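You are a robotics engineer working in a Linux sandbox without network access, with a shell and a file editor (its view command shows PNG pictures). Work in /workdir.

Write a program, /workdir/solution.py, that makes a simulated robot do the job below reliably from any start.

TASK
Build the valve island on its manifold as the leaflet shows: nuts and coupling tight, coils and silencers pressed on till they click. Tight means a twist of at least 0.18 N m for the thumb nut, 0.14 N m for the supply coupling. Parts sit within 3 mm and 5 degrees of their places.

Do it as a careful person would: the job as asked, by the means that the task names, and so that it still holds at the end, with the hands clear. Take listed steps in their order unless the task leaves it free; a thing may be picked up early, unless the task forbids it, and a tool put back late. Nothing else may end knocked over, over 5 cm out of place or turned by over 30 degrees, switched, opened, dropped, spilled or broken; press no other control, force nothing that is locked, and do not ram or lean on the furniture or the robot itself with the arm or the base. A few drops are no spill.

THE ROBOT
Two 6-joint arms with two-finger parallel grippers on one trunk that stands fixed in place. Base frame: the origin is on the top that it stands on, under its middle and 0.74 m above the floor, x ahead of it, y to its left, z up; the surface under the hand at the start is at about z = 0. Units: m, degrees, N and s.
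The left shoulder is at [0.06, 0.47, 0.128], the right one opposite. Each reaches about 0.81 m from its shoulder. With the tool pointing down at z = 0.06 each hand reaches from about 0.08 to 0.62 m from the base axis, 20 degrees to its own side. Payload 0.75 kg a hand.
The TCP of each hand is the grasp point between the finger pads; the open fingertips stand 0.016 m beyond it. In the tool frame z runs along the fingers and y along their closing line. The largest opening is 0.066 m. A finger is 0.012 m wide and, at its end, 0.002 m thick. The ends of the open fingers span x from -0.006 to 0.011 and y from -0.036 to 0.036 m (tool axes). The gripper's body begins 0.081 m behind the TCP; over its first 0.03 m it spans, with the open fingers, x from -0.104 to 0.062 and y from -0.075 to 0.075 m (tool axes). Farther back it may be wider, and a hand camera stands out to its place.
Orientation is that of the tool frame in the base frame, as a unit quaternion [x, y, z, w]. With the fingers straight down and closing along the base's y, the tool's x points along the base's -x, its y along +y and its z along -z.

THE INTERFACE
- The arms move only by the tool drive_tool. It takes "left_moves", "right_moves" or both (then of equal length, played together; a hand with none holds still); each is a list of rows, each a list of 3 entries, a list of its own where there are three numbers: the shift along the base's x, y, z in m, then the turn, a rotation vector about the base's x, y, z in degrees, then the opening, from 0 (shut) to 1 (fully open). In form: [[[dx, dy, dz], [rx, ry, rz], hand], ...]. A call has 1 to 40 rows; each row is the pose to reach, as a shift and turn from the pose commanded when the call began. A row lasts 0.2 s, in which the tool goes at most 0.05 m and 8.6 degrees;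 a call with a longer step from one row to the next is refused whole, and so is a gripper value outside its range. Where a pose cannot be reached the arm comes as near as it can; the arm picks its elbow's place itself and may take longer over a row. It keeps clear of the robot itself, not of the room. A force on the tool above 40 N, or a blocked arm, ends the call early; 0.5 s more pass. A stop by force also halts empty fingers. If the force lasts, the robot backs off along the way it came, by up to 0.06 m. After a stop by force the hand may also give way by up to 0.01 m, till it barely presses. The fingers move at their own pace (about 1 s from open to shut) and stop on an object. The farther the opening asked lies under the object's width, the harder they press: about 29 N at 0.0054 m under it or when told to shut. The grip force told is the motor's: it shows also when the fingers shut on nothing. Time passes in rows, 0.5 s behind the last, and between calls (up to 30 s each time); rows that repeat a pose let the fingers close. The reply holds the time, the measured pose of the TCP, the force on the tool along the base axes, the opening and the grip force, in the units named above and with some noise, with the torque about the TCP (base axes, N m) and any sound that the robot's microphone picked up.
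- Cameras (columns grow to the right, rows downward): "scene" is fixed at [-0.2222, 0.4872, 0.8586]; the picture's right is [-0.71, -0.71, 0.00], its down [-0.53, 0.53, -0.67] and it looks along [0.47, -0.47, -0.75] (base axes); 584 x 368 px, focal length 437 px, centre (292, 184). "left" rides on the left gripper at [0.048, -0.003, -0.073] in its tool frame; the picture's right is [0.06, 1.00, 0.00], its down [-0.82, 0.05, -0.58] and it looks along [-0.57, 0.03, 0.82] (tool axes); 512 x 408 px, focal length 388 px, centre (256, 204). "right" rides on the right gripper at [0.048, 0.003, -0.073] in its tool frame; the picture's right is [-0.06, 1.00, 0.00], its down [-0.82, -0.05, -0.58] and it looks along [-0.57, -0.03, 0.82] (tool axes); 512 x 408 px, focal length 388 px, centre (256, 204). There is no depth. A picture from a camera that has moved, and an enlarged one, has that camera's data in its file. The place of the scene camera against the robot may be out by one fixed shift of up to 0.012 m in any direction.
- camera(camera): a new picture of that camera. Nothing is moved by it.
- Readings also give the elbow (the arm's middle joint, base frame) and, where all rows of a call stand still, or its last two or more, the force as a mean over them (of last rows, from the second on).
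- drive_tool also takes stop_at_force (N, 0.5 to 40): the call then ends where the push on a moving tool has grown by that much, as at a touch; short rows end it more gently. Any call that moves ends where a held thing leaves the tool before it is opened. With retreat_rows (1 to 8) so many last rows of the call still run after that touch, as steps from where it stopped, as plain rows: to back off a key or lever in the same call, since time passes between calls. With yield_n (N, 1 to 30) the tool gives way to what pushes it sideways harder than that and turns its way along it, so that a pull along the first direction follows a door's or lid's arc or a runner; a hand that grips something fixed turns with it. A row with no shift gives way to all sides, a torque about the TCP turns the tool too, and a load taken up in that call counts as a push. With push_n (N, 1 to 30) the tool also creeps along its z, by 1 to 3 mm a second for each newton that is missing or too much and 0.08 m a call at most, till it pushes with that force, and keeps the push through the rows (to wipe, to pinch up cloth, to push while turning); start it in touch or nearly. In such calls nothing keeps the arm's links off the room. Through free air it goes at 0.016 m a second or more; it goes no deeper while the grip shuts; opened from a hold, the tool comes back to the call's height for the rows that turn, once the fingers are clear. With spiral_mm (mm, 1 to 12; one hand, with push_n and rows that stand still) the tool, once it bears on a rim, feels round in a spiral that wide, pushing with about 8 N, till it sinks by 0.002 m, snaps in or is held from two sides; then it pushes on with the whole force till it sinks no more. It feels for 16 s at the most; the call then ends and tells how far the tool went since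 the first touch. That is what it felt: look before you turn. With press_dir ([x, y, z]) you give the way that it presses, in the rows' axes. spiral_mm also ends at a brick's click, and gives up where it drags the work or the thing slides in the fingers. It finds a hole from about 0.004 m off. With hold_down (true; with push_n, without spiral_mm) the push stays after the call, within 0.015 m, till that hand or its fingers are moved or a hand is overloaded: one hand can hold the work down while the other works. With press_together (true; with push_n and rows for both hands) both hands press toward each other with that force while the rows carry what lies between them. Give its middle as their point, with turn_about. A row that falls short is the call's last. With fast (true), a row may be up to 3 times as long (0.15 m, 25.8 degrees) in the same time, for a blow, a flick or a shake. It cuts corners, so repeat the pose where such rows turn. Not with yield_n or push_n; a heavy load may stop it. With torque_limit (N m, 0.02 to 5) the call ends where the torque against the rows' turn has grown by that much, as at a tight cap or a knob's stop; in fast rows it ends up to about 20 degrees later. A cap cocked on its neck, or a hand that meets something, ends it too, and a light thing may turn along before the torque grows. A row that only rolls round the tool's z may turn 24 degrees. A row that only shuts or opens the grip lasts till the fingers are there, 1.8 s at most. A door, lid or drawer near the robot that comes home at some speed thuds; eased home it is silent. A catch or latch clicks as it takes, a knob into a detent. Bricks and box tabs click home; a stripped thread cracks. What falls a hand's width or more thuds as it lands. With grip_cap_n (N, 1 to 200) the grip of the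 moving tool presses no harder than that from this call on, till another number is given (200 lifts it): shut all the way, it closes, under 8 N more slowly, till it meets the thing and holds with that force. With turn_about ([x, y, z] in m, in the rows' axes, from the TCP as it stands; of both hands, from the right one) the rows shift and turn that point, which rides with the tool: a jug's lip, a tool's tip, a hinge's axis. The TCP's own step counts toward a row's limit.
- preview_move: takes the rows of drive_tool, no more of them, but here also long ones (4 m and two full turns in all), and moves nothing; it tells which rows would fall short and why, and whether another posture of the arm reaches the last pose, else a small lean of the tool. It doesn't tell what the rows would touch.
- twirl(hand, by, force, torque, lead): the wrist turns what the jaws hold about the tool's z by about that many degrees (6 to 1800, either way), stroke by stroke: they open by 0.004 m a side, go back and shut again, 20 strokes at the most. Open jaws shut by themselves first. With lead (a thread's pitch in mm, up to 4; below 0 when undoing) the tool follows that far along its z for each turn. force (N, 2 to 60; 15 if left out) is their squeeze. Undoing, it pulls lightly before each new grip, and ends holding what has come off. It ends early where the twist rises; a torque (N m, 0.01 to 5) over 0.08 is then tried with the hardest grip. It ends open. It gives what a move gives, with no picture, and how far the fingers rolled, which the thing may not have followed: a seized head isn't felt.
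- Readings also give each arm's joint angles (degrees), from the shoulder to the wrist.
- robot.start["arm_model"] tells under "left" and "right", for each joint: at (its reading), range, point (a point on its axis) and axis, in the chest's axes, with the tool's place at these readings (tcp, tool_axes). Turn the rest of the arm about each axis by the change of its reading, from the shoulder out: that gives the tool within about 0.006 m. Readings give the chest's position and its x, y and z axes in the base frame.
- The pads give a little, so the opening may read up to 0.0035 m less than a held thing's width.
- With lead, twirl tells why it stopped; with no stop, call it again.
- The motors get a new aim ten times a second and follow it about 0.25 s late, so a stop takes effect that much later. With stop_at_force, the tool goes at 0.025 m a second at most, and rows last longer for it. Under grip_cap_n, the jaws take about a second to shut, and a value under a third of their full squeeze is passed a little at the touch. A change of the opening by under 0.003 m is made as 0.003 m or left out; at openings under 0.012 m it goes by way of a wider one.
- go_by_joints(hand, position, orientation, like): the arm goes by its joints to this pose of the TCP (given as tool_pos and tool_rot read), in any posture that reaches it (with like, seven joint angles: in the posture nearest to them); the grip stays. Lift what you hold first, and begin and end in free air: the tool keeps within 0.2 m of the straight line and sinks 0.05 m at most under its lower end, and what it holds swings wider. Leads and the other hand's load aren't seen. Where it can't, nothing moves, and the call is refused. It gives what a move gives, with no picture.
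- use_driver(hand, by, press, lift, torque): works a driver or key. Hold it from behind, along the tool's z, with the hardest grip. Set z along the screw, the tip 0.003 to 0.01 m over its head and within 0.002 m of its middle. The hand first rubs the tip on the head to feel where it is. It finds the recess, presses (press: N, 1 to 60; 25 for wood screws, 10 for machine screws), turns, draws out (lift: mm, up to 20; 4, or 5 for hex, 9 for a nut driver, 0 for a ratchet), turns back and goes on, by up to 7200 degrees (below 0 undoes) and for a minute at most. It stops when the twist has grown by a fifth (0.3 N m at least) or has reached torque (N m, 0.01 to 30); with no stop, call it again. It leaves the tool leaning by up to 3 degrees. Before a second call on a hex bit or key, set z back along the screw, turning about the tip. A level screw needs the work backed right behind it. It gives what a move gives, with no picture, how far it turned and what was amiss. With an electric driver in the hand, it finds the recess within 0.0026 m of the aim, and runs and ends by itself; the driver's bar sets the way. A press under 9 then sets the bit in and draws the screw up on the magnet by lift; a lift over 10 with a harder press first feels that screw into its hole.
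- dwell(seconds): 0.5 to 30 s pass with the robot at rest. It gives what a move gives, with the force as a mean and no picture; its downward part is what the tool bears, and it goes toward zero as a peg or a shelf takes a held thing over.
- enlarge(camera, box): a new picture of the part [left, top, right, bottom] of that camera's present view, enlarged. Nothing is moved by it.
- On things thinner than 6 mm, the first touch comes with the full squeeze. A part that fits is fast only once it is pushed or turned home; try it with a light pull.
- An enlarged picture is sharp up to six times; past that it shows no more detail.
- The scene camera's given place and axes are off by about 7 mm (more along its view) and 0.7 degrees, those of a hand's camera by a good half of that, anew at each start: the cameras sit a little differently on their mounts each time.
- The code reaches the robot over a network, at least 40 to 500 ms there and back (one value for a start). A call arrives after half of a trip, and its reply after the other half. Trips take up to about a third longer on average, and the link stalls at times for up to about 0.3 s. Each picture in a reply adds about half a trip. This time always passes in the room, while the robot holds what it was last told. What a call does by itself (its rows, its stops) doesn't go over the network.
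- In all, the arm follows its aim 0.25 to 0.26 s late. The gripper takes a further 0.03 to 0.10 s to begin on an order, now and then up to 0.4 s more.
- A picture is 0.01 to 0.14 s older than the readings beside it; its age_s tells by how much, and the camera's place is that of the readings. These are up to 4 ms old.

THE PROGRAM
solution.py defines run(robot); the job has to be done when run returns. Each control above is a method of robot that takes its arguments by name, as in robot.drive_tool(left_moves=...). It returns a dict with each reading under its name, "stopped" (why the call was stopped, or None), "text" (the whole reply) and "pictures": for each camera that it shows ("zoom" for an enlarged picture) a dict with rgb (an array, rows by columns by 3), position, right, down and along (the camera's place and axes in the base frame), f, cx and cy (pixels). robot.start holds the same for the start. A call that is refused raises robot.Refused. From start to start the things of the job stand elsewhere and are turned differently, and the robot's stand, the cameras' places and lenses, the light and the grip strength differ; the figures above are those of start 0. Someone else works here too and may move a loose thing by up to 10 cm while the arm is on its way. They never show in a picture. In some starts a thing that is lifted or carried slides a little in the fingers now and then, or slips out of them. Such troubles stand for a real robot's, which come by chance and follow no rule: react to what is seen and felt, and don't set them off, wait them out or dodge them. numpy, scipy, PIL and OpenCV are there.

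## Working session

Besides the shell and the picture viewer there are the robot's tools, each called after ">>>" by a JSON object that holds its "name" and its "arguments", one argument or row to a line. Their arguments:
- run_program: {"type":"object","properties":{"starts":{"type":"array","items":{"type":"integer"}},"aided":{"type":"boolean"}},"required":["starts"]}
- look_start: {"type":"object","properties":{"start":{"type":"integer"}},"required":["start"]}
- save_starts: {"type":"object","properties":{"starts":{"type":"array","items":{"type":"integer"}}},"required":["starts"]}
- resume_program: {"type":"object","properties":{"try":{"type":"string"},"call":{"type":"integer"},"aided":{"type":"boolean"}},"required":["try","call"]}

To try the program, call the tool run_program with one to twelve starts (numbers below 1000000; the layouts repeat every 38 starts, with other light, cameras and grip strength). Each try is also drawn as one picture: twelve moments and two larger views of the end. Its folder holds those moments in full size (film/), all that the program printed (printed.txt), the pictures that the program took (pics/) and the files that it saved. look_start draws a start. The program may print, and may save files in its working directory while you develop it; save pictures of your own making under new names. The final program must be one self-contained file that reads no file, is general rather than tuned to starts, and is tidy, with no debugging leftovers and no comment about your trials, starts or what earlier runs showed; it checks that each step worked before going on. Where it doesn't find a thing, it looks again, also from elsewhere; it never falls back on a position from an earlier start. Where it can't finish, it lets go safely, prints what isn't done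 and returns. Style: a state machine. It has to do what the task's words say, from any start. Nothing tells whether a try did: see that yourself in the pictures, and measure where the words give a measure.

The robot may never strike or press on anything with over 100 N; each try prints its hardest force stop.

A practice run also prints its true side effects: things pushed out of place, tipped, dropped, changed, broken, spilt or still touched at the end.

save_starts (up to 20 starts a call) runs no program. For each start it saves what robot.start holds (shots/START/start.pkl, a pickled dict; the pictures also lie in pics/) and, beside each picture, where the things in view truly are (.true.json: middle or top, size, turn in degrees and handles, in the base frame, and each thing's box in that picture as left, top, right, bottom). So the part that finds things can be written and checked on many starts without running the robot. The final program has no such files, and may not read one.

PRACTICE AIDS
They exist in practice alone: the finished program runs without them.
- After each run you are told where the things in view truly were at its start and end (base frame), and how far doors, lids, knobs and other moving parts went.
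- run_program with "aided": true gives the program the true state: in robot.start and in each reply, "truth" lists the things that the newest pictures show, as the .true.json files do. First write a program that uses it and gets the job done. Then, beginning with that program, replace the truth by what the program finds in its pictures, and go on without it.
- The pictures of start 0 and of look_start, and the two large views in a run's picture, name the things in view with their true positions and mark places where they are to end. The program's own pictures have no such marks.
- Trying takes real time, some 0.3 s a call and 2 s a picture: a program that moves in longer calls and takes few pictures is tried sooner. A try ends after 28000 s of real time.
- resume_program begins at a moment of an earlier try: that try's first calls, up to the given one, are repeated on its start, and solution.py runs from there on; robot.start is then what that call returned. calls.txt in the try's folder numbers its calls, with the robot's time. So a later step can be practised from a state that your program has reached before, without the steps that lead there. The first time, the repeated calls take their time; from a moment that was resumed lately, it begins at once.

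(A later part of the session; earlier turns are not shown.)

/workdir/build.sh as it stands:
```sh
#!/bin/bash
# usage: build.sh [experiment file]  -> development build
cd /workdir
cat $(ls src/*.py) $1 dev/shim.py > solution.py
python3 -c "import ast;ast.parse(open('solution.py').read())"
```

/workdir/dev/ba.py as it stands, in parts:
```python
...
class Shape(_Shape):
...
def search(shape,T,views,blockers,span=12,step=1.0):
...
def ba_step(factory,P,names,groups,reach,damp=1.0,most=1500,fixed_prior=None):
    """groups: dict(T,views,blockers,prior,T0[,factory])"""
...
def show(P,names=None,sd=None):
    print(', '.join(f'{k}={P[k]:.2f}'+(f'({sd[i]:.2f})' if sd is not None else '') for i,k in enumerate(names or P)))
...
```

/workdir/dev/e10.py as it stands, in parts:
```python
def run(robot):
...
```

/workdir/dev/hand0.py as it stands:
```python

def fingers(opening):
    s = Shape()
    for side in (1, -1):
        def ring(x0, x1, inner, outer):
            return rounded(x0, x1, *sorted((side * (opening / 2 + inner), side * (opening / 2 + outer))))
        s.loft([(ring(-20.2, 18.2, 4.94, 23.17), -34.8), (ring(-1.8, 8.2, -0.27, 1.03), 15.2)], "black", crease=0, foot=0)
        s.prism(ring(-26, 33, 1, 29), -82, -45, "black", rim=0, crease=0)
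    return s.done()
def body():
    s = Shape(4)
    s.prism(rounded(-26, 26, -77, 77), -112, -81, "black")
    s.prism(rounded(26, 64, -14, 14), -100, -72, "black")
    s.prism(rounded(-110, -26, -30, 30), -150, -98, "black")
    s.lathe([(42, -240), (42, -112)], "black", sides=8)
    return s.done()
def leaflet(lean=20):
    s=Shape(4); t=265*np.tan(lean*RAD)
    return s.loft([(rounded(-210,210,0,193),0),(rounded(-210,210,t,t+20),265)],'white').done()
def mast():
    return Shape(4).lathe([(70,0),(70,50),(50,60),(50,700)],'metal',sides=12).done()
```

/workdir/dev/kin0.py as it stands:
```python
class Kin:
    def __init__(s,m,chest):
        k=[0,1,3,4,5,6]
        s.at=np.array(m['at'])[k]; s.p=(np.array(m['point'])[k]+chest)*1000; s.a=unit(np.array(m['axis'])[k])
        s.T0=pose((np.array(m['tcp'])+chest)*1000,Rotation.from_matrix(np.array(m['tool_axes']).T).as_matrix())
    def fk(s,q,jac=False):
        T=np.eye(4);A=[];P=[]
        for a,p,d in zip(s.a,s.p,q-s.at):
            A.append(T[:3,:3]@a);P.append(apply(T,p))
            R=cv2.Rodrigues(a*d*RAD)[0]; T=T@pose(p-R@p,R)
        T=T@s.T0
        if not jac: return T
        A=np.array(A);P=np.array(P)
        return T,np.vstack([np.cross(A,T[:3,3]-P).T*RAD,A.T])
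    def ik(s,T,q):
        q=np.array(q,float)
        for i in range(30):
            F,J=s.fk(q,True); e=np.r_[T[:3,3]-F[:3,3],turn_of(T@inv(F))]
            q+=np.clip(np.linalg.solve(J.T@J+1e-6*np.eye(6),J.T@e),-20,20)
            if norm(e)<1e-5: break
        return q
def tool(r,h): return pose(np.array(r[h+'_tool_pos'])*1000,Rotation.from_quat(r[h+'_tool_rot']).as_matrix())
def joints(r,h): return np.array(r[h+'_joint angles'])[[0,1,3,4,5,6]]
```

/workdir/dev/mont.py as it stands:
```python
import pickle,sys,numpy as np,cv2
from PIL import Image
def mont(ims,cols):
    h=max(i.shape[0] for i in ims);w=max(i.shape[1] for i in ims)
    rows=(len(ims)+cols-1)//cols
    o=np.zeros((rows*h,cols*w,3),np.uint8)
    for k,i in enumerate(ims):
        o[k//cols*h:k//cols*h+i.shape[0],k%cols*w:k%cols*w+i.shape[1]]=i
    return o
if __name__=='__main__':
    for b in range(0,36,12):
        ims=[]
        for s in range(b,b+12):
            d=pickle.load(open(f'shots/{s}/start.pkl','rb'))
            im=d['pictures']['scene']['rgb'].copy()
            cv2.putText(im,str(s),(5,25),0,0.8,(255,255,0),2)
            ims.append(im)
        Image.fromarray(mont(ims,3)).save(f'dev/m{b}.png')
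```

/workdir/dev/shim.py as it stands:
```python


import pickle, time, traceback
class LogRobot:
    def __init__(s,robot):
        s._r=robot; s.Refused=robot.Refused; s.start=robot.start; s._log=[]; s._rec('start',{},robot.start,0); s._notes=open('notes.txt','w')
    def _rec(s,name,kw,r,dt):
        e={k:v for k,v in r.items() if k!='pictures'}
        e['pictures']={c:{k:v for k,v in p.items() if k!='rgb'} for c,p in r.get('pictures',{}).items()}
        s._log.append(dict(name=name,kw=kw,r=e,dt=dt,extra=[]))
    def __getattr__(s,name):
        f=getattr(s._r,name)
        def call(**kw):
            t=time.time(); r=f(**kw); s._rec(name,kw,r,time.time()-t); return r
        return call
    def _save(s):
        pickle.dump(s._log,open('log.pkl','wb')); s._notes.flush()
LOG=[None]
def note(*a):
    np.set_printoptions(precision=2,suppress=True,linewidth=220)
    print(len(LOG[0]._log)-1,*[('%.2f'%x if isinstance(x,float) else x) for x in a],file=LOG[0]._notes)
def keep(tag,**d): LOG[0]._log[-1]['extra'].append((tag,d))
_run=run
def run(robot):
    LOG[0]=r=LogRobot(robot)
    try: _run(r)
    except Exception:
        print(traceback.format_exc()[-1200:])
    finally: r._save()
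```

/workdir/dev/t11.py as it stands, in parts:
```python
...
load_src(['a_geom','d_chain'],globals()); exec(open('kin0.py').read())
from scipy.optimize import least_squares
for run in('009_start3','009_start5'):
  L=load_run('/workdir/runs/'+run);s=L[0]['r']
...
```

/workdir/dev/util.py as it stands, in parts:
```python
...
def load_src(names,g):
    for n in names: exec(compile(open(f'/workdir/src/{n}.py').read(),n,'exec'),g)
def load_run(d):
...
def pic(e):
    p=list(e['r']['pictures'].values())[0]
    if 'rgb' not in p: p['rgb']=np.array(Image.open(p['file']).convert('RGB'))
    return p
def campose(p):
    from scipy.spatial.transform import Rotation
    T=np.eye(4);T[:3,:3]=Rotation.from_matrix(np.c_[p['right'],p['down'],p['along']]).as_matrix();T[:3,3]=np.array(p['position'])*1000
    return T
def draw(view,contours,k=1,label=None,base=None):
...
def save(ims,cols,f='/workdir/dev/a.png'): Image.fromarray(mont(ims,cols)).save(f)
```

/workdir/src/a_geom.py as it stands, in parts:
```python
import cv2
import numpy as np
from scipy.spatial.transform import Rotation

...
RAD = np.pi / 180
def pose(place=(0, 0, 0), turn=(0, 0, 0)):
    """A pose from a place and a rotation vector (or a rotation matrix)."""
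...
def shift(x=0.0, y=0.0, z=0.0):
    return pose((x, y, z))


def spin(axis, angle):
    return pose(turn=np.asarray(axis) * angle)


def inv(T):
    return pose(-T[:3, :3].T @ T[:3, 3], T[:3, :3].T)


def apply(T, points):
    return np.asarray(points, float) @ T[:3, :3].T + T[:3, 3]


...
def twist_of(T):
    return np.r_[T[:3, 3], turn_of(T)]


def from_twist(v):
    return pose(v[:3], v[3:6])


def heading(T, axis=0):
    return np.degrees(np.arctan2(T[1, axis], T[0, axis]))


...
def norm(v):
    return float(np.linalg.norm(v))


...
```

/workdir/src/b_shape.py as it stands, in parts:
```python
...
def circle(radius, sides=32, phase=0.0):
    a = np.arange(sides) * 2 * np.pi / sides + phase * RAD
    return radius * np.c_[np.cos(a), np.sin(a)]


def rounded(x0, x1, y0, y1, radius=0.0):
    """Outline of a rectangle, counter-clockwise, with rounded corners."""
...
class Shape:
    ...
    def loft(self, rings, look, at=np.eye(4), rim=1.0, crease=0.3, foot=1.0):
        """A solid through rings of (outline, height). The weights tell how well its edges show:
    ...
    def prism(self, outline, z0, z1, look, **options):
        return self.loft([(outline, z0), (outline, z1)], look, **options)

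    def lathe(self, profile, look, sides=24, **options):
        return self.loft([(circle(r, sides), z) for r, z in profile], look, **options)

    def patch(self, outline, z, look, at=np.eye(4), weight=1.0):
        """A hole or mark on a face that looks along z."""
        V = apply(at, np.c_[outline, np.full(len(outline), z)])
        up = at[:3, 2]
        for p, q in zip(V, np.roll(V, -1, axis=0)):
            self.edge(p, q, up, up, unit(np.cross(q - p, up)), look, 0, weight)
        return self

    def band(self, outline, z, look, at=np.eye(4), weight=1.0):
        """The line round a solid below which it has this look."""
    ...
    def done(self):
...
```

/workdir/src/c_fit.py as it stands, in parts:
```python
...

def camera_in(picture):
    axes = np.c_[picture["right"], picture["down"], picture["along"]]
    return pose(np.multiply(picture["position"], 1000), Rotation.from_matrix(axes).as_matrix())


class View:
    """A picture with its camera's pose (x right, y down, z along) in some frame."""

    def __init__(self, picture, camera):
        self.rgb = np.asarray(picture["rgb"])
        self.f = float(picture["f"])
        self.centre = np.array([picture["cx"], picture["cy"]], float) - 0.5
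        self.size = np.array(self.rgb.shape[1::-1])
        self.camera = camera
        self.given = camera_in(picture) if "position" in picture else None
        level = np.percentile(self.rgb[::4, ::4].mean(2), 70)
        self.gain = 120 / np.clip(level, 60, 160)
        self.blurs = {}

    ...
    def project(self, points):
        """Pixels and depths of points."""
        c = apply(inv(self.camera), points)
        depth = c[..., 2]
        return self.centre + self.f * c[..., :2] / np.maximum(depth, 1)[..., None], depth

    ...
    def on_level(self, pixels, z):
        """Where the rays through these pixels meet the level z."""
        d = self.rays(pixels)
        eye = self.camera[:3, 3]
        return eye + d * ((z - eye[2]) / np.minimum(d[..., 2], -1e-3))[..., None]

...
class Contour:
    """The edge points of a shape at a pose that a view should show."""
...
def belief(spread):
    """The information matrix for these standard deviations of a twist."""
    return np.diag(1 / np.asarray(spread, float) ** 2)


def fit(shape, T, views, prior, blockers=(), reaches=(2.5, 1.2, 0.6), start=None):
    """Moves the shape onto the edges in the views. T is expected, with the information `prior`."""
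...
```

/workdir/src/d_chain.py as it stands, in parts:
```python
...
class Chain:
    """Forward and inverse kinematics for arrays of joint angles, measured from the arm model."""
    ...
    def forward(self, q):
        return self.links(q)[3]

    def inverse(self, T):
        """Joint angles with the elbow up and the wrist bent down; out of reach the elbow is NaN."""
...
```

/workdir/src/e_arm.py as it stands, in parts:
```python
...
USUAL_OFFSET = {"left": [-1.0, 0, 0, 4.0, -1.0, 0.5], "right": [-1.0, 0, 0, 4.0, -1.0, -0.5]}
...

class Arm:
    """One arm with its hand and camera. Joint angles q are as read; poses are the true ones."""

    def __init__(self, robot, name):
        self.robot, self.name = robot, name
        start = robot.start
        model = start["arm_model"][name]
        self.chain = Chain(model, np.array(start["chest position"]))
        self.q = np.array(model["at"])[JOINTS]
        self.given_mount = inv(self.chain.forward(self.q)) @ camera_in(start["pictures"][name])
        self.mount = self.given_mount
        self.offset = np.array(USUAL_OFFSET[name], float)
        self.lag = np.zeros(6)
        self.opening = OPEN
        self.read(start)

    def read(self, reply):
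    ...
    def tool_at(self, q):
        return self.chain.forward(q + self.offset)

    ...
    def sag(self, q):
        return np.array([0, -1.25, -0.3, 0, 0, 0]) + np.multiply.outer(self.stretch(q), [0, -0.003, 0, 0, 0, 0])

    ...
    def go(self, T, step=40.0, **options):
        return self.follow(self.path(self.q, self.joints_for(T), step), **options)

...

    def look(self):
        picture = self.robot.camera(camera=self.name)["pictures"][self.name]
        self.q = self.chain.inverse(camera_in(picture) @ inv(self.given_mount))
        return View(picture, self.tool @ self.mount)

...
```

View /workdir/dev/a.png

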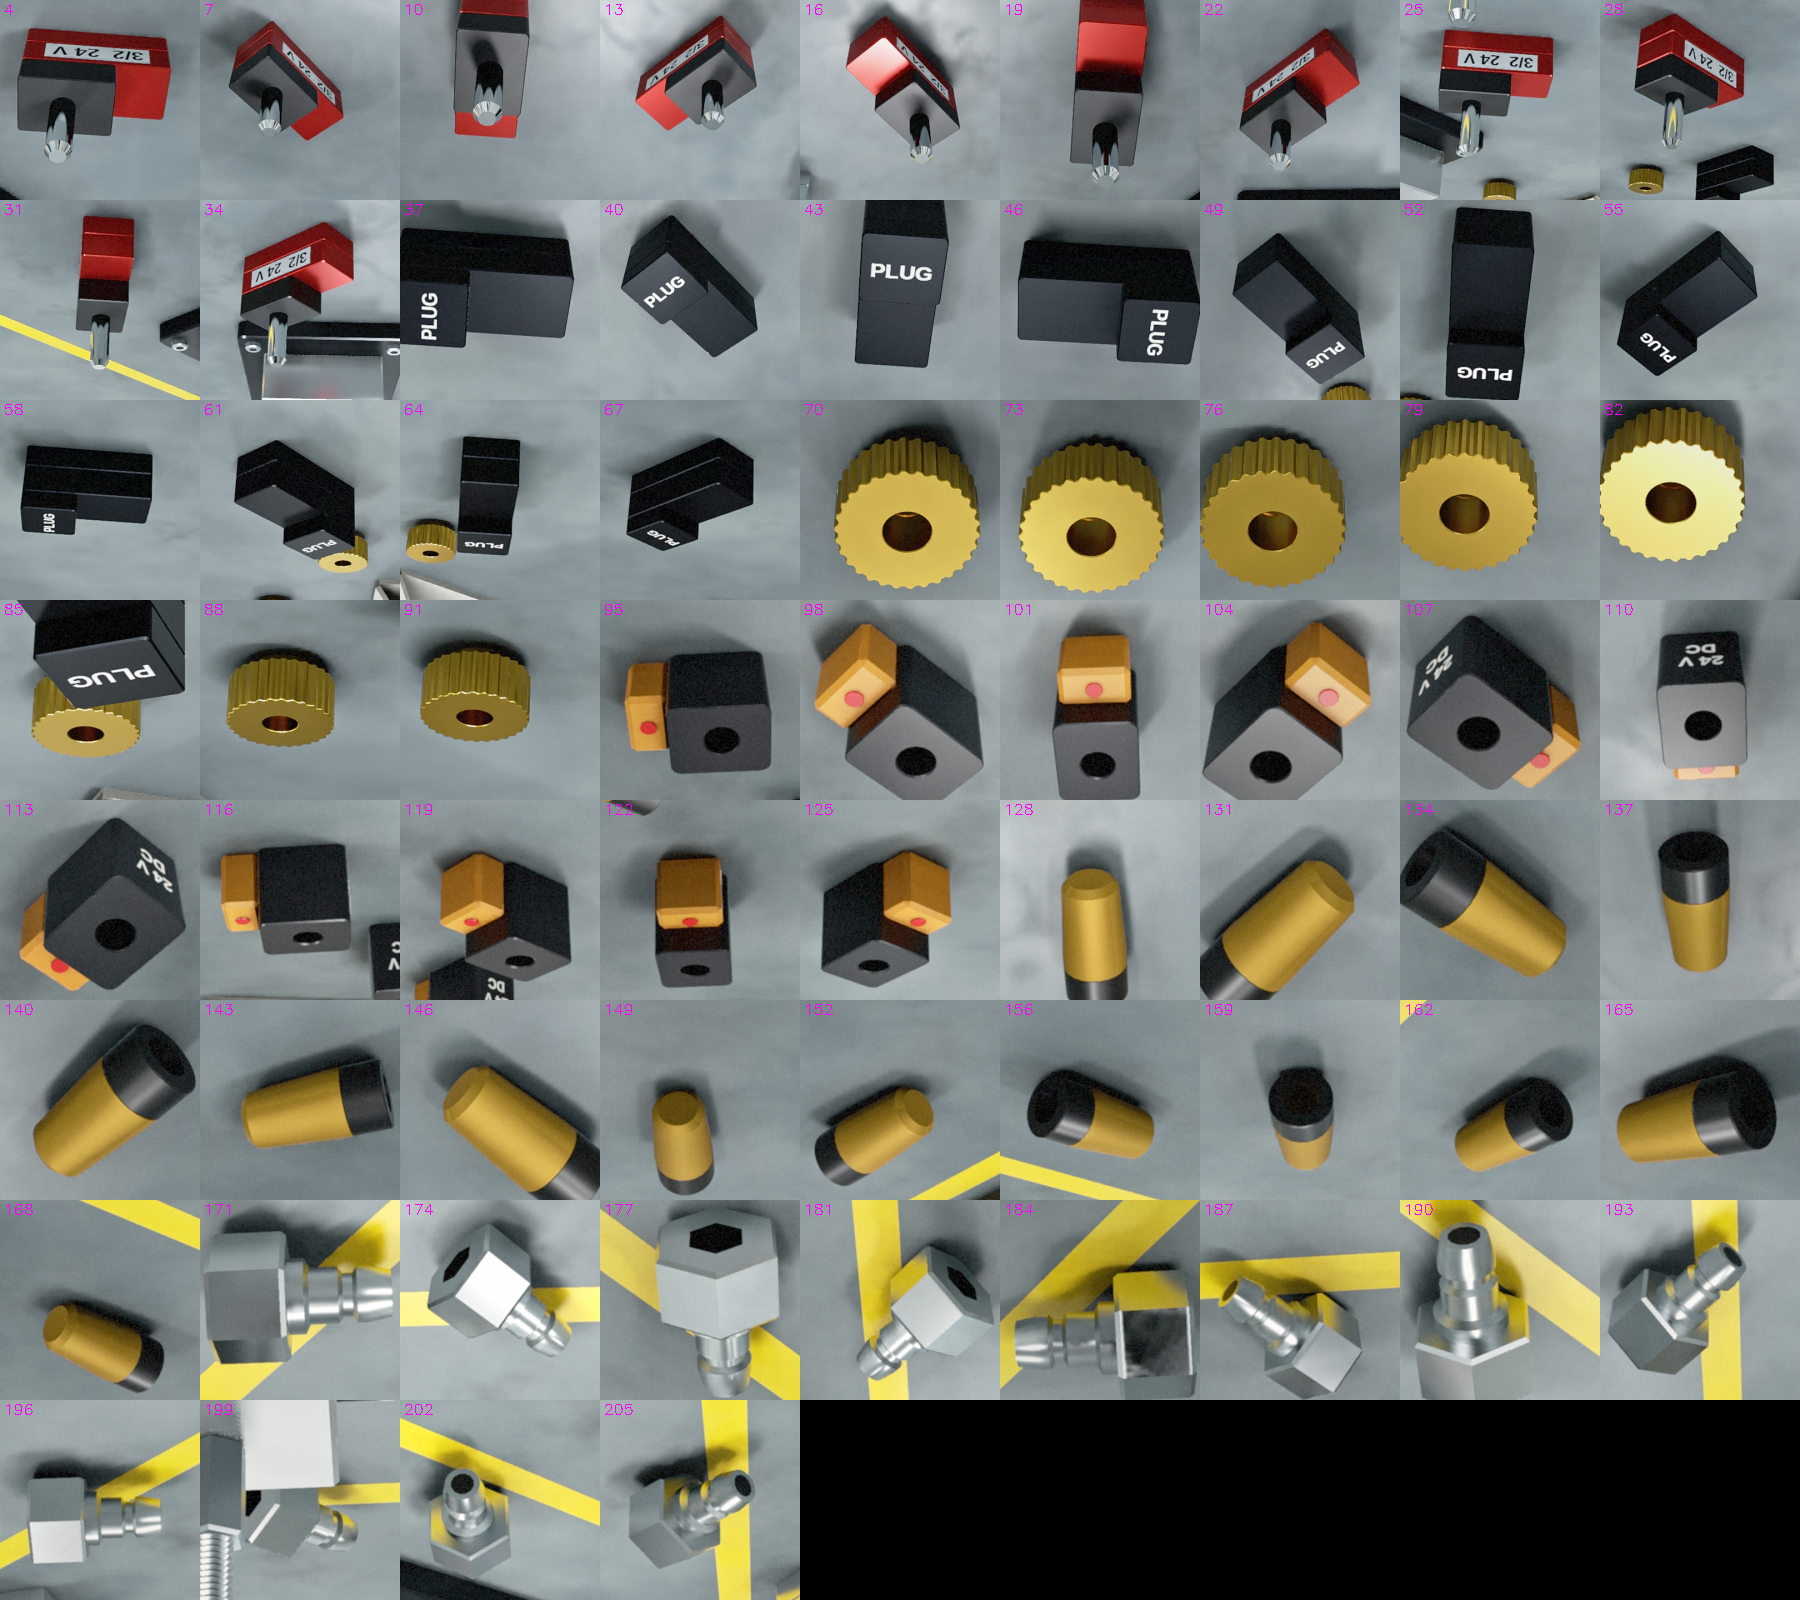

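```bash
cd /workdir/dev; cat > models1.py <<'E'
def PP(p): return type('P',(),p)
PAR={};FIX={};FAC={}
def valve(p,look='metal'):
    p=PP(p);s=Shape()
    s.prism(rounded(-p.w,p.w,-27,27,p.r),0,p.hb,look,foot=0.5)
    s.prism(rounded(-p.w2,p.w2,p.y0,p.y1,p.r),p.hb,p.hh,'black',foot=0)
    s.band(rounded(-p.w2-.05,p.w2+.05,p.y0-.05,p.y1+.05,p.r),p.hb,'white',weight=0.7)
    s.lathe([(p.rs,p.hh),(p.rs,p.top-p.c),(p.rt,p.top)],'metal',at=shift(y=p.ys),foot=0,crease=0.5,rim=0.6)
    return s.done()
PAR['valve']=dict(w=12.,w2=12.,r=1.5,hb=22.,hh=32.,y0=-7.,y1=27.,ys=12.,rs=4.5,rt=2.5,c=3.,top=60.);FIX['valve']=('r',)
def blank(p):
    p=PP(p);s=Shape()
    s.prism(rounded(-p.w,p.w,-27,27,p.r),0,p.hb,'black',foot=0.5,crease=0.15)
    s.prism(rounded(-p.w,p.w,p.y0,27,p.r),p.hb,p.hh,'black',foot=0,crease=0.15)
    return s.done()
PAR['blank']=dict(w=12.,r=1.5,hb=22.,hh=30.,y0=7.);FIX['blank']=()
def coil(p):
    p=PP(p);s=Shape()
    s.prism(rounded(-12,12,-p.l0,p.l1,p.r),0,p.h,'black',foot=0.5)
    s.patch(circle(p.rh,24),p.h,'black')
    s.prism(rounded(-p.pw,p.pw,p.l1,p.p1,p.pr),p.z0,p.z1,'amber',foot=0.7,crease=0.1)
    s.patch(circle(p.rd,16),p.z1,'red',at=shift(y=p.yd))
    return s.done()
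PAR['coil']=dict(l0=14.,l1=14.,r=3.,h=28.,rh=5.2,pw=10.,p1=27.,pr=1.5,z0=4.,z1=20.,rd=2.2,yd=21.);FIX['coil']=('pr',)
def nut(p):
    p=PP(p);s=Shape()
    s.lathe([(p.r,0),(p.r,15)],'brass',sides=32,foot=0.6)
    s.patch(circle(p.rh,24),15,'bore')
    return s.done()
PAR['nut']=dict(r=12.8,rh=4.5);FIX['nut']=()
def silencer(p):
    p=PP(p);s=Shape()
    s.lathe([(p.r,0),(p.r,p.hc)],'black',crease=0.1)
    s.lathe([(p.r1,p.hc),(p.r2,39-p.c),(p.r3,39)],'amber',crease=0.1,foot=0)
    s.band(circle(p.r+.05,24),p.hc,'bore')
    s.patch(circle(p.rh,24),0,'black',at=spin(X,180),weight=0.3)
    return s.done()
PAR['silencer']=dict(r=9.5,hc=11.,r1=9.4,r2=7.8,r3=6.,c=2.,rh=5.5);FIX['silencer']=()
def coupling(p):
    p=PP(p);s=Shape()
    s.loft([(circle(p.R-p.b,6),0),(circle(p.R,6),p.b),(circle(p.R,6),p.h-p.b),(circle(p.R-p.b,6),p.h)],'metal',crease=0.5)
    s.lathe([(p.r1,p.h),(p.r1,p.h1)],'metal',foot=0,crease=0.2)
    s.lathe([(p.r2,p.h1),(p.r2,p.h2),(p.r3,p.h2+1),(p.r3,p.h3-1),(p.r4,p.h3),(p.r4,p.h4),(p.r5,37)],'metal',foot=0,crease=0.2)
    s.patch(circle(p.rb,16),37,'black'); s.patch(circle(p.rh,6),0,'black',at=spin(X,180))
    return s.done()
PAR['coupling']=dict(R=13.3,b=1.,h=16.,r1=7.5,h1=19.5,r2=5.6,h2=26.,r3=4.3,h3=30.,r4=5.6,h4=32.,r5=4.3,rb=3.,rh=7.);FIX['coupling']=('b',)
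def bar(p):
    p=PP(p);s=Shape(2)
    s.prism(rounded(-110,110,-p.w,p.w,p.r),0,p.h,'blue',foot=0.6,crease=0.15)
    for sg in(-1,1): s.patch(circle(p.rh,16),p.h,'black',at=shift(sg*p.x),weight=2)
    return s.done()
PAR['bar']=dict(w=8.,r=4.,h=10.,rh=5.,x=98.);FIX['bar']=()
E
cat > t13.py <<'E'
from ba import *
load_src(['d_chain','e_arm'],globals())
exec(open('hand0.py').read());exec(open('models1.py').read())
CAL={('0','left'):([-1.73,-0.04,0.79,4.15,-1.42,1.17],[3.49,-0.17,-6.97,-0.23,-0.65,-0.3]),('0','right'):([-1.44,0.37,-0.19,4.76,-1.71,-1.23],[-1.39,-5.33,-1.92,-0.42,0.37,0.26]),
('38','left'):([-1.85,0.01,0.28,4.08,-1.13,1.3],[3.83,-5.97,0.44,-0.34,-0.37,-0.41]),('38','right'):([-1.63,0.55,-0.37,4.67,-1.68,-1.17],[-2.04,-3.25,-0.41,-0.55,0.36,0.5])}
kind=sys.argv[1];word=dict(valve='valve',blank='blank',coil='coil',nut='nut',silencer='silencer',coupling='coupling',bar='bar')[kind]
fac=globals()[kind];P=PAR[kind];G=[];F=fingers(66)
for run in('015_start0','015_start38','016_start0'):
    L=load_run('/workdir/runs/'+run);st=L[0]['r']
    for i,e in enumerate(L):
        if e['extra'] and e['extra'][0][0]=='view' and word in e['extra'][0][1]['truth']['name']:
            x=e['extra'][0][1];h=x['h'];K=Chain(st['arm_model'][h],np.array(st['chest position']));dq,dc=CAL[run.split('start')[1],h]
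            p=pic(L[i+1]);cam=K.forward(x['q']+dq)@inv(K.forward(x['q']))@campose(p)@from_twist(dc)
            t=x['truth'];T=shift(*np.array(t['centre'])*1000)@spin(Z,t['yaw'])
            G.append(dict(views=[View(p,cam)],blockers=[],base=T,t=t,i=i,arg=(('red',) if 'red' in t['name'] else ('metal',)) if kind=='valve' else ()))
print(len(G),G[0]['t'])
def variants(g):
    S=fac(P,*g['arg']);c=shift(*-S.middle)
    if kind in('silencer','coupling'): return S,[g['base']@spin(Z,a)@spin(Y,g['t']['tilt'])@spin(Z,r)@c for a in(0,90,180,270) for r in((0,15,30,45) if kind=='coupling' else (0,))]
    return S,[g['base']@spin(Z,a)@c for a in(0,180)]
sc=0;pr=belief([4,4,4,.6,.6,1.5] if kind not in('silencer','coupling') else [4,4,4,1.5,1.5,6])
for g in G:
    S,vs=variants(g);g['fits']=[fit(S,T,g['views'],pr,[],(3,2),start=search(S,T,g['views'],[],6,0.7)) for T in vs];g['vs']=vs
    sc=sc+np.array([f.quality for f in g['fits']])
print(sc/len(G));k=np.argmax(sc)
for g in G: g['T']=g['fits'][k].T;g['T0']=g['vs'][k];g['prior']=pr
names=[n for n in P if n not in FIX[kind]]
for it,reach in enumerate([4]*5+[2]*8+[1]*8+[0.5]*6):
    dp,sd=ba_step(fac,P,names,G,reach,damp=20 if reach>1 else 3)
    if it in(12,20):
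        for g in G:
            S=fac(P,*g['arg']);a=fit(S,g['T0'],g['views'],pr,[],(1,),start=g['T']);b=fit(S,g['T0'],g['views'],pr,[],(3,2,1),start=search(S,g['T0'],g['views'],[],6,0.7))
            g['T']=(a if a.amount>b.amount else b).T
show(P,names,sd);print(np.array([g['q'] for g in G]))
E_=np.array([twist_of(inv(g['T0'])@g['T']) for g in G]);print('mean',np.median(E_,0),'sd',E_.std(0))
ims=[cv2.resize(draw(g['views'][0],[Contour(fac(P,*g['arg']),g['T'],g['views'][0],[],500)],label=g['i'])[24:384,76:436],None,fx=1,fy=1) for g in G[-10::2]]
pickle.dump(ims,open(f'/tmp/{kind}.pkl','wb'))
E
(for k in valve blank coil nut; do echo $k; python3 t13.py $k; done) > /tmp/o1 2>&1 & (for k in silencer coupling bar; do echo $k; python3 t13.py $k; done) > /tmp/o2 2>&1; wait; cat /tmp/o1 /tmp/o2 | cut -c1-420
```

```text
valve
39 {'name': 'silver air valve', 'centre': [0.202, 0.279, 0.03], 'size': [0.024, 0.054, 0.06], 'yaw': 173.0, 'tilt': 0, 'foot_top_z': [0.0, 0.06]}
[0.82 0.48]
w=11.86(0.01), w2=11.94(0.01), hb=21.65(0.04), hh=33.31(0.05), y0=-6.98(0.02), y1=26.96(0.02), ys=11.03(0.03), rs=4.51(0.01), rt=2.75(0.01), c=9.89(0.17), top=58.99(0.07)
[0.82 0.83 0.62 0.81 0.69 0.67 0.79 0.8  0.86 0.79 0.83 0.69 0.82 0.77 0.8  0.83 0.59 0.83 0.79 0.61 0.81 0.8  0.83 0.76 0.83 0.7  0.8  0.73 0.85 0.79 0.83 0.82 0.76 0.8  0.81 0.82 0.83 0.84 0.72]
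mean [-1.08 -2.2  -4.28  0.22 -0.73  0.1 ] sd [1.5  1.41 1.25 0.76 0.88 0.38]
blank
15 {'name': 'blanking block', 'centre': [0.432, 0.22, 0.015], 'size': [0.024, 0.054, 0.03], 'yaw': -137.0, 'tilt': 0, 'foot_top_z': [0.0, 0.03]}
[0.83 0.62]
w=11.93(0.01), r=1.47(0.05), hb=21.42(0.06), hh=29.31(0.06), y0=4.08(0.03)
[0.9  0.87 0.86 0.89 0.86 0.81 0.79 0.85 0.85 0.88 0.82 0.87 0.83 0.9  0.89]
mean [-3.11  0.13 -4.83 -0.22 -0.35  0.34] sd [1.98 0.71 0.97 0.55 0.51 0.27]
coil
15 {'name': 'solenoid coil', 'centre': [0.387, -0.316, 0.014], 'size': [0.024, 0.041, 0.028], 'yaw': -163.0, 'tilt': 0, 'foot_top_z': [0.0, 0.028]}
[0.8  0.35]
l0=13.98(0.02), l1=15.71(0.03), r=3.51(0.04), h=27.43(0.06), rh=5.19(0.01), pw=9.92(0.02), p1=27.12(0.03), z0=0.64(0.06), z1=18.77(0.06), rd=2.39(0.02), yd=21.11(0.04)
[0.79 0.81 0.82 0.83 0.72 0.74 0.79 0.74 0.75 0.75 0.76 0.67 0.69 0.74 0.78]
mean [-5.6  -1.2  -2.99 -0.49 -0.23 -0.7 ] sd [2.02 1.59 2.54 0.65 0.52 0.56]
nut
10 {'name': 'thumb nut', 'centre': [0.458, 0.155, 0.008], 'size': [0.026, 0.026, 0.015], 'yaw': -27.0, 'tilt': 0, 'foot_top_z': [0.0, 0.015]}
[0.84 0.84]
r=12.76(0.03), rh=4.44(0.02)
[0.8  0.73 0.74 0.73 0.75 0.74 0.72 0.71 0.76 0.76]
mean [ 1.01  3.41 -5.08 -0.2   1.07 -0.56] sd [1.85 0.72 1.18 0.55 0.38 0.9 ]
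silencer
18 {'name': 'exhaust silencer', 'centre': [0.431, -0.395, 0.009], 'size': [0.019, 0.019, 0.039], 'yaw': -20.0, 'tilt': 94, 'foot_top_z': [-0.002, 0.02]}
[0.77 0.3  0.46 0.29]
r=9.39(0.01), hc=10.75(0.02), r1=9.65(0.02), r2=7.96(0.02), r3=5.92(0.05), c=2.04(0.04), rh=9.45(0.03)
[0.87 0.88 0.88 0.89 0.84 0.83 0.83 0.84 0.82 0.84 0.84 0.76 0.8  0.72 0.75 0.7  0.73 0.71]
mean [ 2.12  4.24 -4.29  0.58  0.05 -0.27] sd [2.22 3.3  4.1  0.44 0.51 5.93]
coupling
16 {'name': 'supply coupling', 'centre': [0.185, -0.179, 0.012], 'size': [0.026, 0.024, 0.037], 'yaw': -45.0, 'tilt': 90, 'foot_top_z': [0.0, 0.024]}
[0.45 0.44 0.43 0.43 0.48 0.48 0.48 0.47 0.48 0.47 0.48 0.48 0.8  0.77 0.7  0.77]
R=13.55(0.01), h=15.74(0.01), r1=7.80(0.02), h1=19.15(0.02), r2=5.78(0.01), h2=26.07(0.02), r3=4.45(0.02), h3=29.93(0.02), r4=5.83(0.02), h4=29.92(0.02), r5=3.26(0.02), rb=3.26(0.03), rh=5.89(0.03)
[0.69 0.72 0.79 0.73 0.73 0.74 0.75 0.75 0.75 0.72 0.71 0.76 0.73 0.51 0.71 0.68]
mean [ 0.79  3.45 -4.45  0.3  -0.91 -0.51] sd [2.15 1.77 2.62 0.56 0.71 1.13]
bar
16 {'name': 'clamp bar', 'centre': [0.301, 0.395, 0.005], 'size': [0.22, 0.016, 0.01], 'yaw': -156.0, 'tilt': 0, 'foot_top_z': [0.0, 0.01]}
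[0.75 0.75]
w=8.04(0.02), r=4.62(0.21), h=8.41(0.11), rh=4.65(0.03), x=98.19(0.08)
[0.78 0.8  0.85 0.79 0.73 0.78 0.61 0.82 0.79 0.84 0.86 0.72 0.76 0.82 0.57 0.8 ]
mean [ 0.41 -0.45 -1.73  0.02  0.21  0.12] sd [1.28 0.83 1.17 0.28 0.44 0.28]
```

```bash
cd /workdir/dev; python3 - <<'E'
from util import *
ims=[]
for k in('valve','coil','coupling'): ims+=pickle.load(open(f'/tmp/{k}.pkl','rb'))
save(ims,5)
E
```

```text
(no output)
```

View /workdir/dev/a.png

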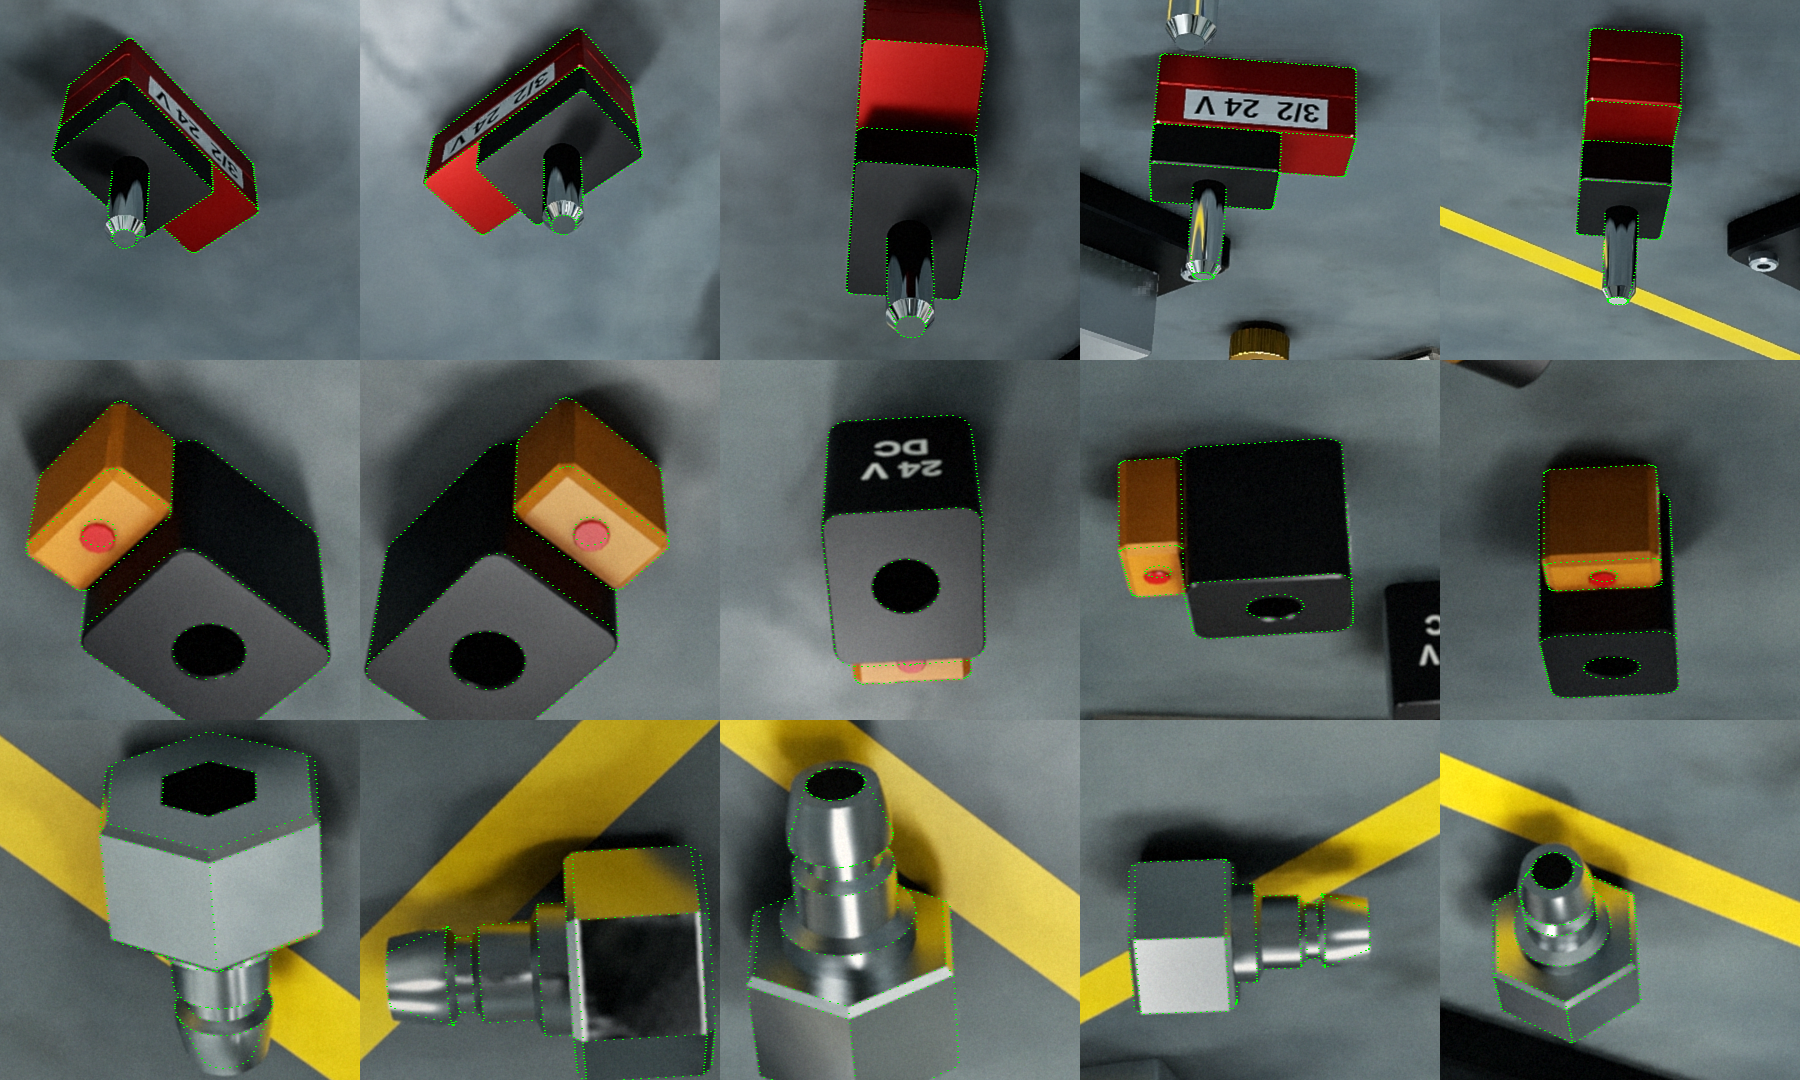

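```bash
cd /workdir
cat > src/f_things.py <<'E'


# ---------------------------------------------------------------------------------------------
# The things. The manifold's x runs from its supply end along the stations, its y to the rear.
# A part's frame lies in its underside and is parallel to the manifold's when it is fitted.
# ---------------------------------------------------------------------------------------------

DECK = 42.0
STATIONS = [(-57, 0), (-19, 0), (19, 0), (57, 0)]
STUDS = [(-98, -17), (98, -17)]
EXHAUSTS = [(-98, 25.2), (98, 25.2)]
SUPPLY = (-140, 4)
PLATE = (-184, 143.7, -53.3, 54)
BLOCK = (-162, 121.7, -36.1, 39.6)
STEP, HEAD, STEM_Y, STEM_TOP, STUD_TOP, BAR_HEIGHT = 22.0, 34.0, 11.0, 60.0, 45.0, 10.0


def manifold_shape():
    s = Shape()
    s.prism(rounded(*PLATE, 6), 0, 10.5, "black", crease=0.1, rim=0.6, foot=0.3)
    s.loft([(rounded(*BLOCK), 10.5), (rounded(*BLOCK), DECK - 0.9), (rounded(*np.add(BLOCK, [0.9, -0.9] * 2)), DECK)],
           "metal", rim=0.5, crease=0.15, foot=0.3)

    def pin(x, y, radius, tip, height, chamfer, bore):
        at = shift(x, y, DECK)
        s.lathe([(radius, 0), (radius, height - chamfer), (tip, height)], "brass", at=at, crease=0, foot=0)
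        s.patch(circle(bore, 16), height, "bore", at=at)

    for x, _ in STATIONS:
        pin(x, -14, 4.35, 2.64, 8.2, 2.4, 2.14)
        pin(x, 14, 2.83, 1.09, 7.9, 2.4, 0.7)
        s.lathe([(6.2, 0), (6.2, 3.3)], "blue", at=shift(x + 6, BLOCK[2], DECK - 17) @ spin(X, 90), crease=0, foot=0)
    for x, y in EXHAUSTS:
        pin(x, y, 4.88, 3.12, 9.65, 2.5, 2.4)
    pin(*SUPPLY, 5.86, 4.64, 8.85, 1.5, 3.26)
    for x, y in STUDS:
        at = shift(x, y, DECK)
        s.prism(circle(6.3, 6), 0, 20, "metal", at=at, rim=0.5, foot=0.5, crease=0.2)
        s.lathe([(3.9, 20), (3.9, STUD_TOP - 2), (2.6, STUD_TOP)], "metal", at=at, rim=0.4, crease=0, foot=0)
    for x in (-174.9, 135.3):
        for y in (-41.4, 46.3):
            s.lathe([(4.3, 0), (4.3, 1.2), (3, 3)], "white", at=shift(x, y, 10.5), crease=0, rim=0.5)
    return s.done()


def valve_shape(look):
    s = Shape()
    s.prism(rounded(-12, 12, -27, 27, 1.5), 0, STEP, look, foot=0.5)
    s.prism(rounded(-12, 12, -7, 27, 1.5), STEP, HEAD, "black", foot=0)
    s.band(rounded(-12.05, 12.05, -7.05, 27.05, 1.5), STEP, "white", weight=0.7)
    s.lathe([(4.5, HEAD), (4.5, STEM_TOP - 3.2), (2.7, STEM_TOP)], "metal", at=shift(y=STEM_Y), foot=0, crease=0.5, rim=0.6)
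    return s.done()


def blank_shape():
    s = Shape()
    s.prism(rounded(-12, 12, -27, 27, 1.5), 0, STEP, "black", foot=0.5, crease=0.15)
    s.prism(rounded(-12, 12, 4, 27, 1.5), STEP, 30, "black", foot=0, crease=0.15)
    return s.done()


def bar_shape():
    s = Shape(2)
    s.prism(rounded(-110, 110, -8, 8, 4.5), 0, BAR_HEIGHT, "blue", foot=0.4, crease=0.15)
    for x, _ in STUDS:
        s.patch(circle(4.65, 16), BAR_HEIGHT, "black", at=shift(x), weight=2)
    return s.done()


def nut_shape():
    s = Shape()
    s.lathe([(12.8, 0), (12.8, 15)], "brass", sides=32, foot=0.6)
    for height, at in ((15, np.eye(4)), (0, spin(X, 180))):
        s.patch(circle(4.45, 24), height, "bore", at=at)
    return s.done()


def coil_shape():
    s = Shape()
    s.prism(rounded(-12, 12, -14, 14.5, 3.3), 0, 28, "black", foot=0.5)
    s.prism(rounded(-10, 10, 15, 27, 1.5), 1.2, 19.2, "amber", foot=0.7, crease=0.1)
    s.patch(circle(2.4, 16), 19.4, "red", at=shift(y=21))
    for height, at in ((28, np.eye(4)), (0, spin(X, 180))):
        s.patch(circle(5.2, 24), height, "black", at=at)
    return s.done()


def silencer_shape():
    s = Shape()
    s.lathe([(9.45, 0), (9.45, 10.8)], "black", crease=0.1)
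    s.lathe([(9.55, 10.8), (8, 37), (6, 39)], "amber", crease=0.1, foot=0)
    s.band(circle(9.6, 24), 10.8, "bore")
    return s.done()


def coupling_shape():
    s = Shape()
    s.loft([(circle(r, 6), z) for r, z in ((12.6, 0), (13.55, 1), (13.55, 14.8), (12.6, 15.8))], "metal", crease=0.5)
    s.lathe([(7.8, 15.8), (7.8, 19.1)], "metal", foot=0, crease=0.2)
    s.lathe([(5.8, 19.1), (5.8, 26), (4.5, 27), (4.5, 29), (5.8, 30), (5.8, 31), (4.3, 37)], "metal", foot=0, crease=0.2)
    s.patch(circle(3.26, 16), 37, "black")
    s.patch(circle(5.9, 6), 0, "black", at=spin(X, 180))
    return s.done()


@lru_cache(maxsize=None)
def fingers(opening):
    """The fingers in the tool's frame."""
    s = Shape()
    for side in (1, -1):
        def ring(x0, x1, inner, outer):
            return rounded(x0, x1, *sorted((side * (opening / 2 + inner), side * (opening / 2 + outer))))
        s.loft([(ring(-20.2, 18.2, 4.94, 23.17), -34.8), (ring(-1.8, 8.2, -0.27, 1.03), 15.2)], "black", crease=0, foot=0)
        s.loft([(ring(-26, 31, 5, 29), -62), (ring(-20.2, 18.2, 4.94, 23.17), -34.8)], "black", rim=0, crease=0)
    return s.done()


def wrist_shape():
    """The gripper's rail, its two cameras and the wrist, in the tool's frame."""
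    s = Shape(4)
    s.prism(rounded(-26, 26, -62, 62), -81, -62, "black")
    s.prism(rounded(-26, 26, -77, 77), -112, -81, "black")
    s.prism(rounded(26, 64, -14, 14), -100, -74, "black")
    s.prism(rounded(-110, -26, -30, 30), -150, -98, "black")
    return s.lathe([(42, -240), (42, -112)], "black", sides=8).done()


def leaflet_shape():
    """The leaflet on its stand; the frame lies in the middle of its front foot."""
    return Shape(4).loft([(rounded(-210, 210, 0, 193), 0), (rounded(-210, 210, 96, 116), 265)], "white").done()


MANIFOLD = manifold_shape()
WRIST = wrist_shape()
LEAFLET = leaflet_shape()
MAST = Shape(4).lathe([(70, 0), (70, 50), (50, 60), (50, 700)], "metal", sides=12).done()
E
python3 - <<'E'
s=open('/workdir/src/a_geom.py').read()
s=s.replace("import cv2\n","from functools import lru_cache\n\nimport cv2\n").replace("from scipy.spatial","from scipy.optimize import least_squares\nfrom scipy.spatial")
open('/workdir/src/a_geom.py','w').write(s)
s=open('/workdir/src/c_fit.py').read()
s=s.replace("        self.given = camera_in(picture) if \"position\" in picture else None\n","")
a=s.index('def camera_in');b=s.index('class View');cam=s[a:b];s=s[:a]+s[b:]
s+='''

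def search(shape, T, view, blockers, span, step):
    """Slides the shape across the view, keeping its height: the best pose, and how well it shows."""
    c = Contour(shape, T, view, blockers, most=200)
    if len(c.index) < 10:
        return T, 0.0
    scale = np.median(c.scale)
    offsets = np.arange(-span, span + step / 2, step) * scale
    shifts = np.array(np.meshgrid(offsets, offsets)).reshape(2, -1).T
    response = c.response(c.pixels[:, None] + shifts, max(1.0, round(1.2 * step * scale) / 2))
    scores = (c.weight * np.where(c.look[:, 3] > 0, 1, 0.5)) @ (response - 0.2)
    middle = apply(T, c.point.mean(0))
    place = view.on_level(view.project(middle)[0] + shifts[np.argmax(scores)], middle[2])
    return pose(place - middle) @ T, scores.max()
'''
open('/workdir/src/c_fit.py','w').write(s)
s=open('/workdir/src/e_arm.py').read()
s=s.replace('class Arm:',cam+'class Arm:')
a=s.index('    def look(self)')
s=s[:a]+'''    def view_of(self, picture):
        """The picture as a view; its camera's pose is also the finest reading of the joints."""
        self.q = self.chain.inverse(camera_in(picture) @ inv(self.given_mount))
        view = View(picture, self.tool @ self.mount)
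        view.arm, view.q = self, self.q
        return view

    def look(self):
        return self.view_of(self.robot.camera(camera=self.name)["pictures"][self.name])

    def enlarge(self, view, points, border=1.25):
        """An enlarged picture of these points, from where the view was taken."""
        pixels = np.clip(view.project(points)[0], 0, view.size)
        low, high = pixels.min(0), pixels.max(0)
        size = view.size * np.clip(border * ((high - low) / view.size).max(), 1 / 6, 1)
        corner = np.clip((low + high - size) / 2, 0, view.size - size)
        box = [int(round(v)) for v in (*corner, *(corner + size))]
        return self.view_of(self.robot.enlarge(camera=self.name, box=box)["pictures"]["zoom"])
'''
s=s.replace('''                self.lag = np.zeros(6)
                return self.reply["stopped"]''','''                self.lag = -self.sag(self.q)
                return self.reply["stopped"]''')
s=s.replace('''        self.lag = np.zeros(6)
        return stop
''','''        if not stop:
            self.lag = np.zeros(6)
        return stop
''')
open('/workdir/src/e_arm.py','w').write(s)
E
cat > src/g_calib.py <<'E'


# ---------------------------------------------------------------------------------------------
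# Calibration: the joints' offsets, the cameras' mounts and the manifold's place, from sightings
# of the fingers and of the manifold, which stands level on the table.
# ---------------------------------------------------------------------------------------------

OFFSET_SPREAD = np.array([1.5, 1.0, 1.0, 2.0, 1.5, 1.5])
MOUNT_SPREAD = np.array([4, 4, 4, 0.4, 0.4, 0.4])


def whitener(information, floor):
    """Scales a twist's error to unit spread, given that no fit is better than `floor`."""
    covariance = np.linalg.inv(information + 1e-6 * np.eye(6)) + np.diag(np.square(floor))
    return np.linalg.cholesky(np.linalg.inv(covariance)).T


def place_on_table(x, y, angle):
    return shift(x, y) @ spin(Z, angle)


class Calibration:
    def __init__(self, arms):
        self.arms = arms
        self.manifold = None
        self.finger_sightings = {}
        self.sightings = []

    def sight_fingers(self, arm, views):
        """The fingers are what stays dark in all views; their outline tells the camera's mount."""
        lightest = np.max([cv2.GaussianBlur(view.rgb * view.gain, (0, 0), 0.8) for view in views], axis=0)
        picture = dict(rgb=np.minimum(lightest, 130), f=views[0].f, cx=views[0].centre[0] + 0.5, cy=views[0].centre[1] + 0.5)
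        view = View(picture, arm.given_mount)
        shape, prior = fingers(round(arm.width)), belief([5, 5, 5, 0.4, 0.4, 0.4])
        starts = [search(shape, shift(z=z), view, [], 12, 0.6)[0] for z in (-8, -4, 0, 4, 8)]
        best = max((fit(shape, np.eye(4), [view], prior, (), (3, 2, 1, 0.5), T) for T in starts), key=lambda f: f.amount)
        arm.mount = inv(best.T) @ arm.given_mount
        self.finger_sightings[arm] = (inv(arm.mount), whitener(best.information + prior, [0.5, 0.2, 0.5, 0.3, 0.3, 0.3]))
        return best.quality

    def sight_manifold(self, view, found):
        self.sightings.append((view.arm, view.q, inv(view.camera) @ found.T,
                               whitener(found.information, [0.6, 0.6, 0.6, 0.3, 0.2, 0.15])))

    def errors(self, values):
        manifold = inv(place_on_table(*values[:3]))
        errors = []
        for arm, own in zip(self.arms, values[3:].reshape(-1, 12)):
            mount = arm.given_mount @ from_twist(own[6:])
            seen, scale = self.finger_sightings[arm]
            errors += [(own[:6] - USUAL_OFFSET[arm.name]) / OFFSET_SPREAD, own[6:] / MOUNT_SPREAD, scale @ twist_of(mount @ seen)]
            errors += [scale @ twist_of(manifold @ arm.chain.forward(q + own[:6]) @ mount @ seen)
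                       for by, q, seen, scale in self.sightings if by is arm]
        return np.concatenate(errors)

    def solve(self):
        values = np.concatenate([[*self.manifold[:2, 3], heading(self.manifold)]] +
                                [np.r_[arm.offset, twist_of(inv(arm.given_mount) @ arm.mount)] for arm in self.arms])
        values = least_squares(self.errors, values, loss="soft_l1", f_scale=2.0, x_scale="jac", max_nfev=25).x
        self.manifold = place_on_table(*values[:3])
        for arm, own in zip(self.arms, values[3:].reshape(-1, 12)):
            arm.offset, arm.mount = own[:6], arm.given_mount @ from_twist(own[6:])


def refresh(views):
    """Gives earlier views the cameras' poses as they are known now."""
    for view in views:
        view.camera = view.arm.tool_at(view.q) @ view.arm.mount
E
cat > dev/e9.py <<'E'

def survey_pose(arm,r,bearing,z=420,tilt=147):
    cam=arm.chain.shoulder*[1,1,0]+[r*np.cos(bearing*RAD),arm.chain.hand*r*np.sin(bearing*RAD),z]
    T=spin(Z,arm.chain.hand*bearing)@spin(Y,tilt)@spin(Z,arm.chain.hand*168)
    T[:3,3]=cam-T[:3,:3]@arm.mount[:3,3]
    return T
def run(robot):
    A={h:Arm(robot,h) for h in('left','right')}
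    for a in A.values():
        T=a.tool;d=T[:2,3]-a.chain.shoulder[:2]
        a.go(pose([*(a.chain.shoulder[:2]+d*min(1,380/norm(d))),290],T[:3,:3]))
    A['right'].go(survey_pose(A['right'],260,-10))
    for a in A.values():
        for r,b,tilt in((260,-10,147),(400,0,140),(250,25,147),(400,25,135),(400,48,128),(420,65,140),(400,80,147),(250,70,147)):
            T=survey_pose(a,r,b,tilt=tilt); s=a.go(T)
            if s: print(s)
            v=a.look(); keep('view',h=a.name,q=a.q.copy())
        a.go(survey_pose(a,260,-10))
E
./build.sh dev/e9.py
```

```text
(no output)
```

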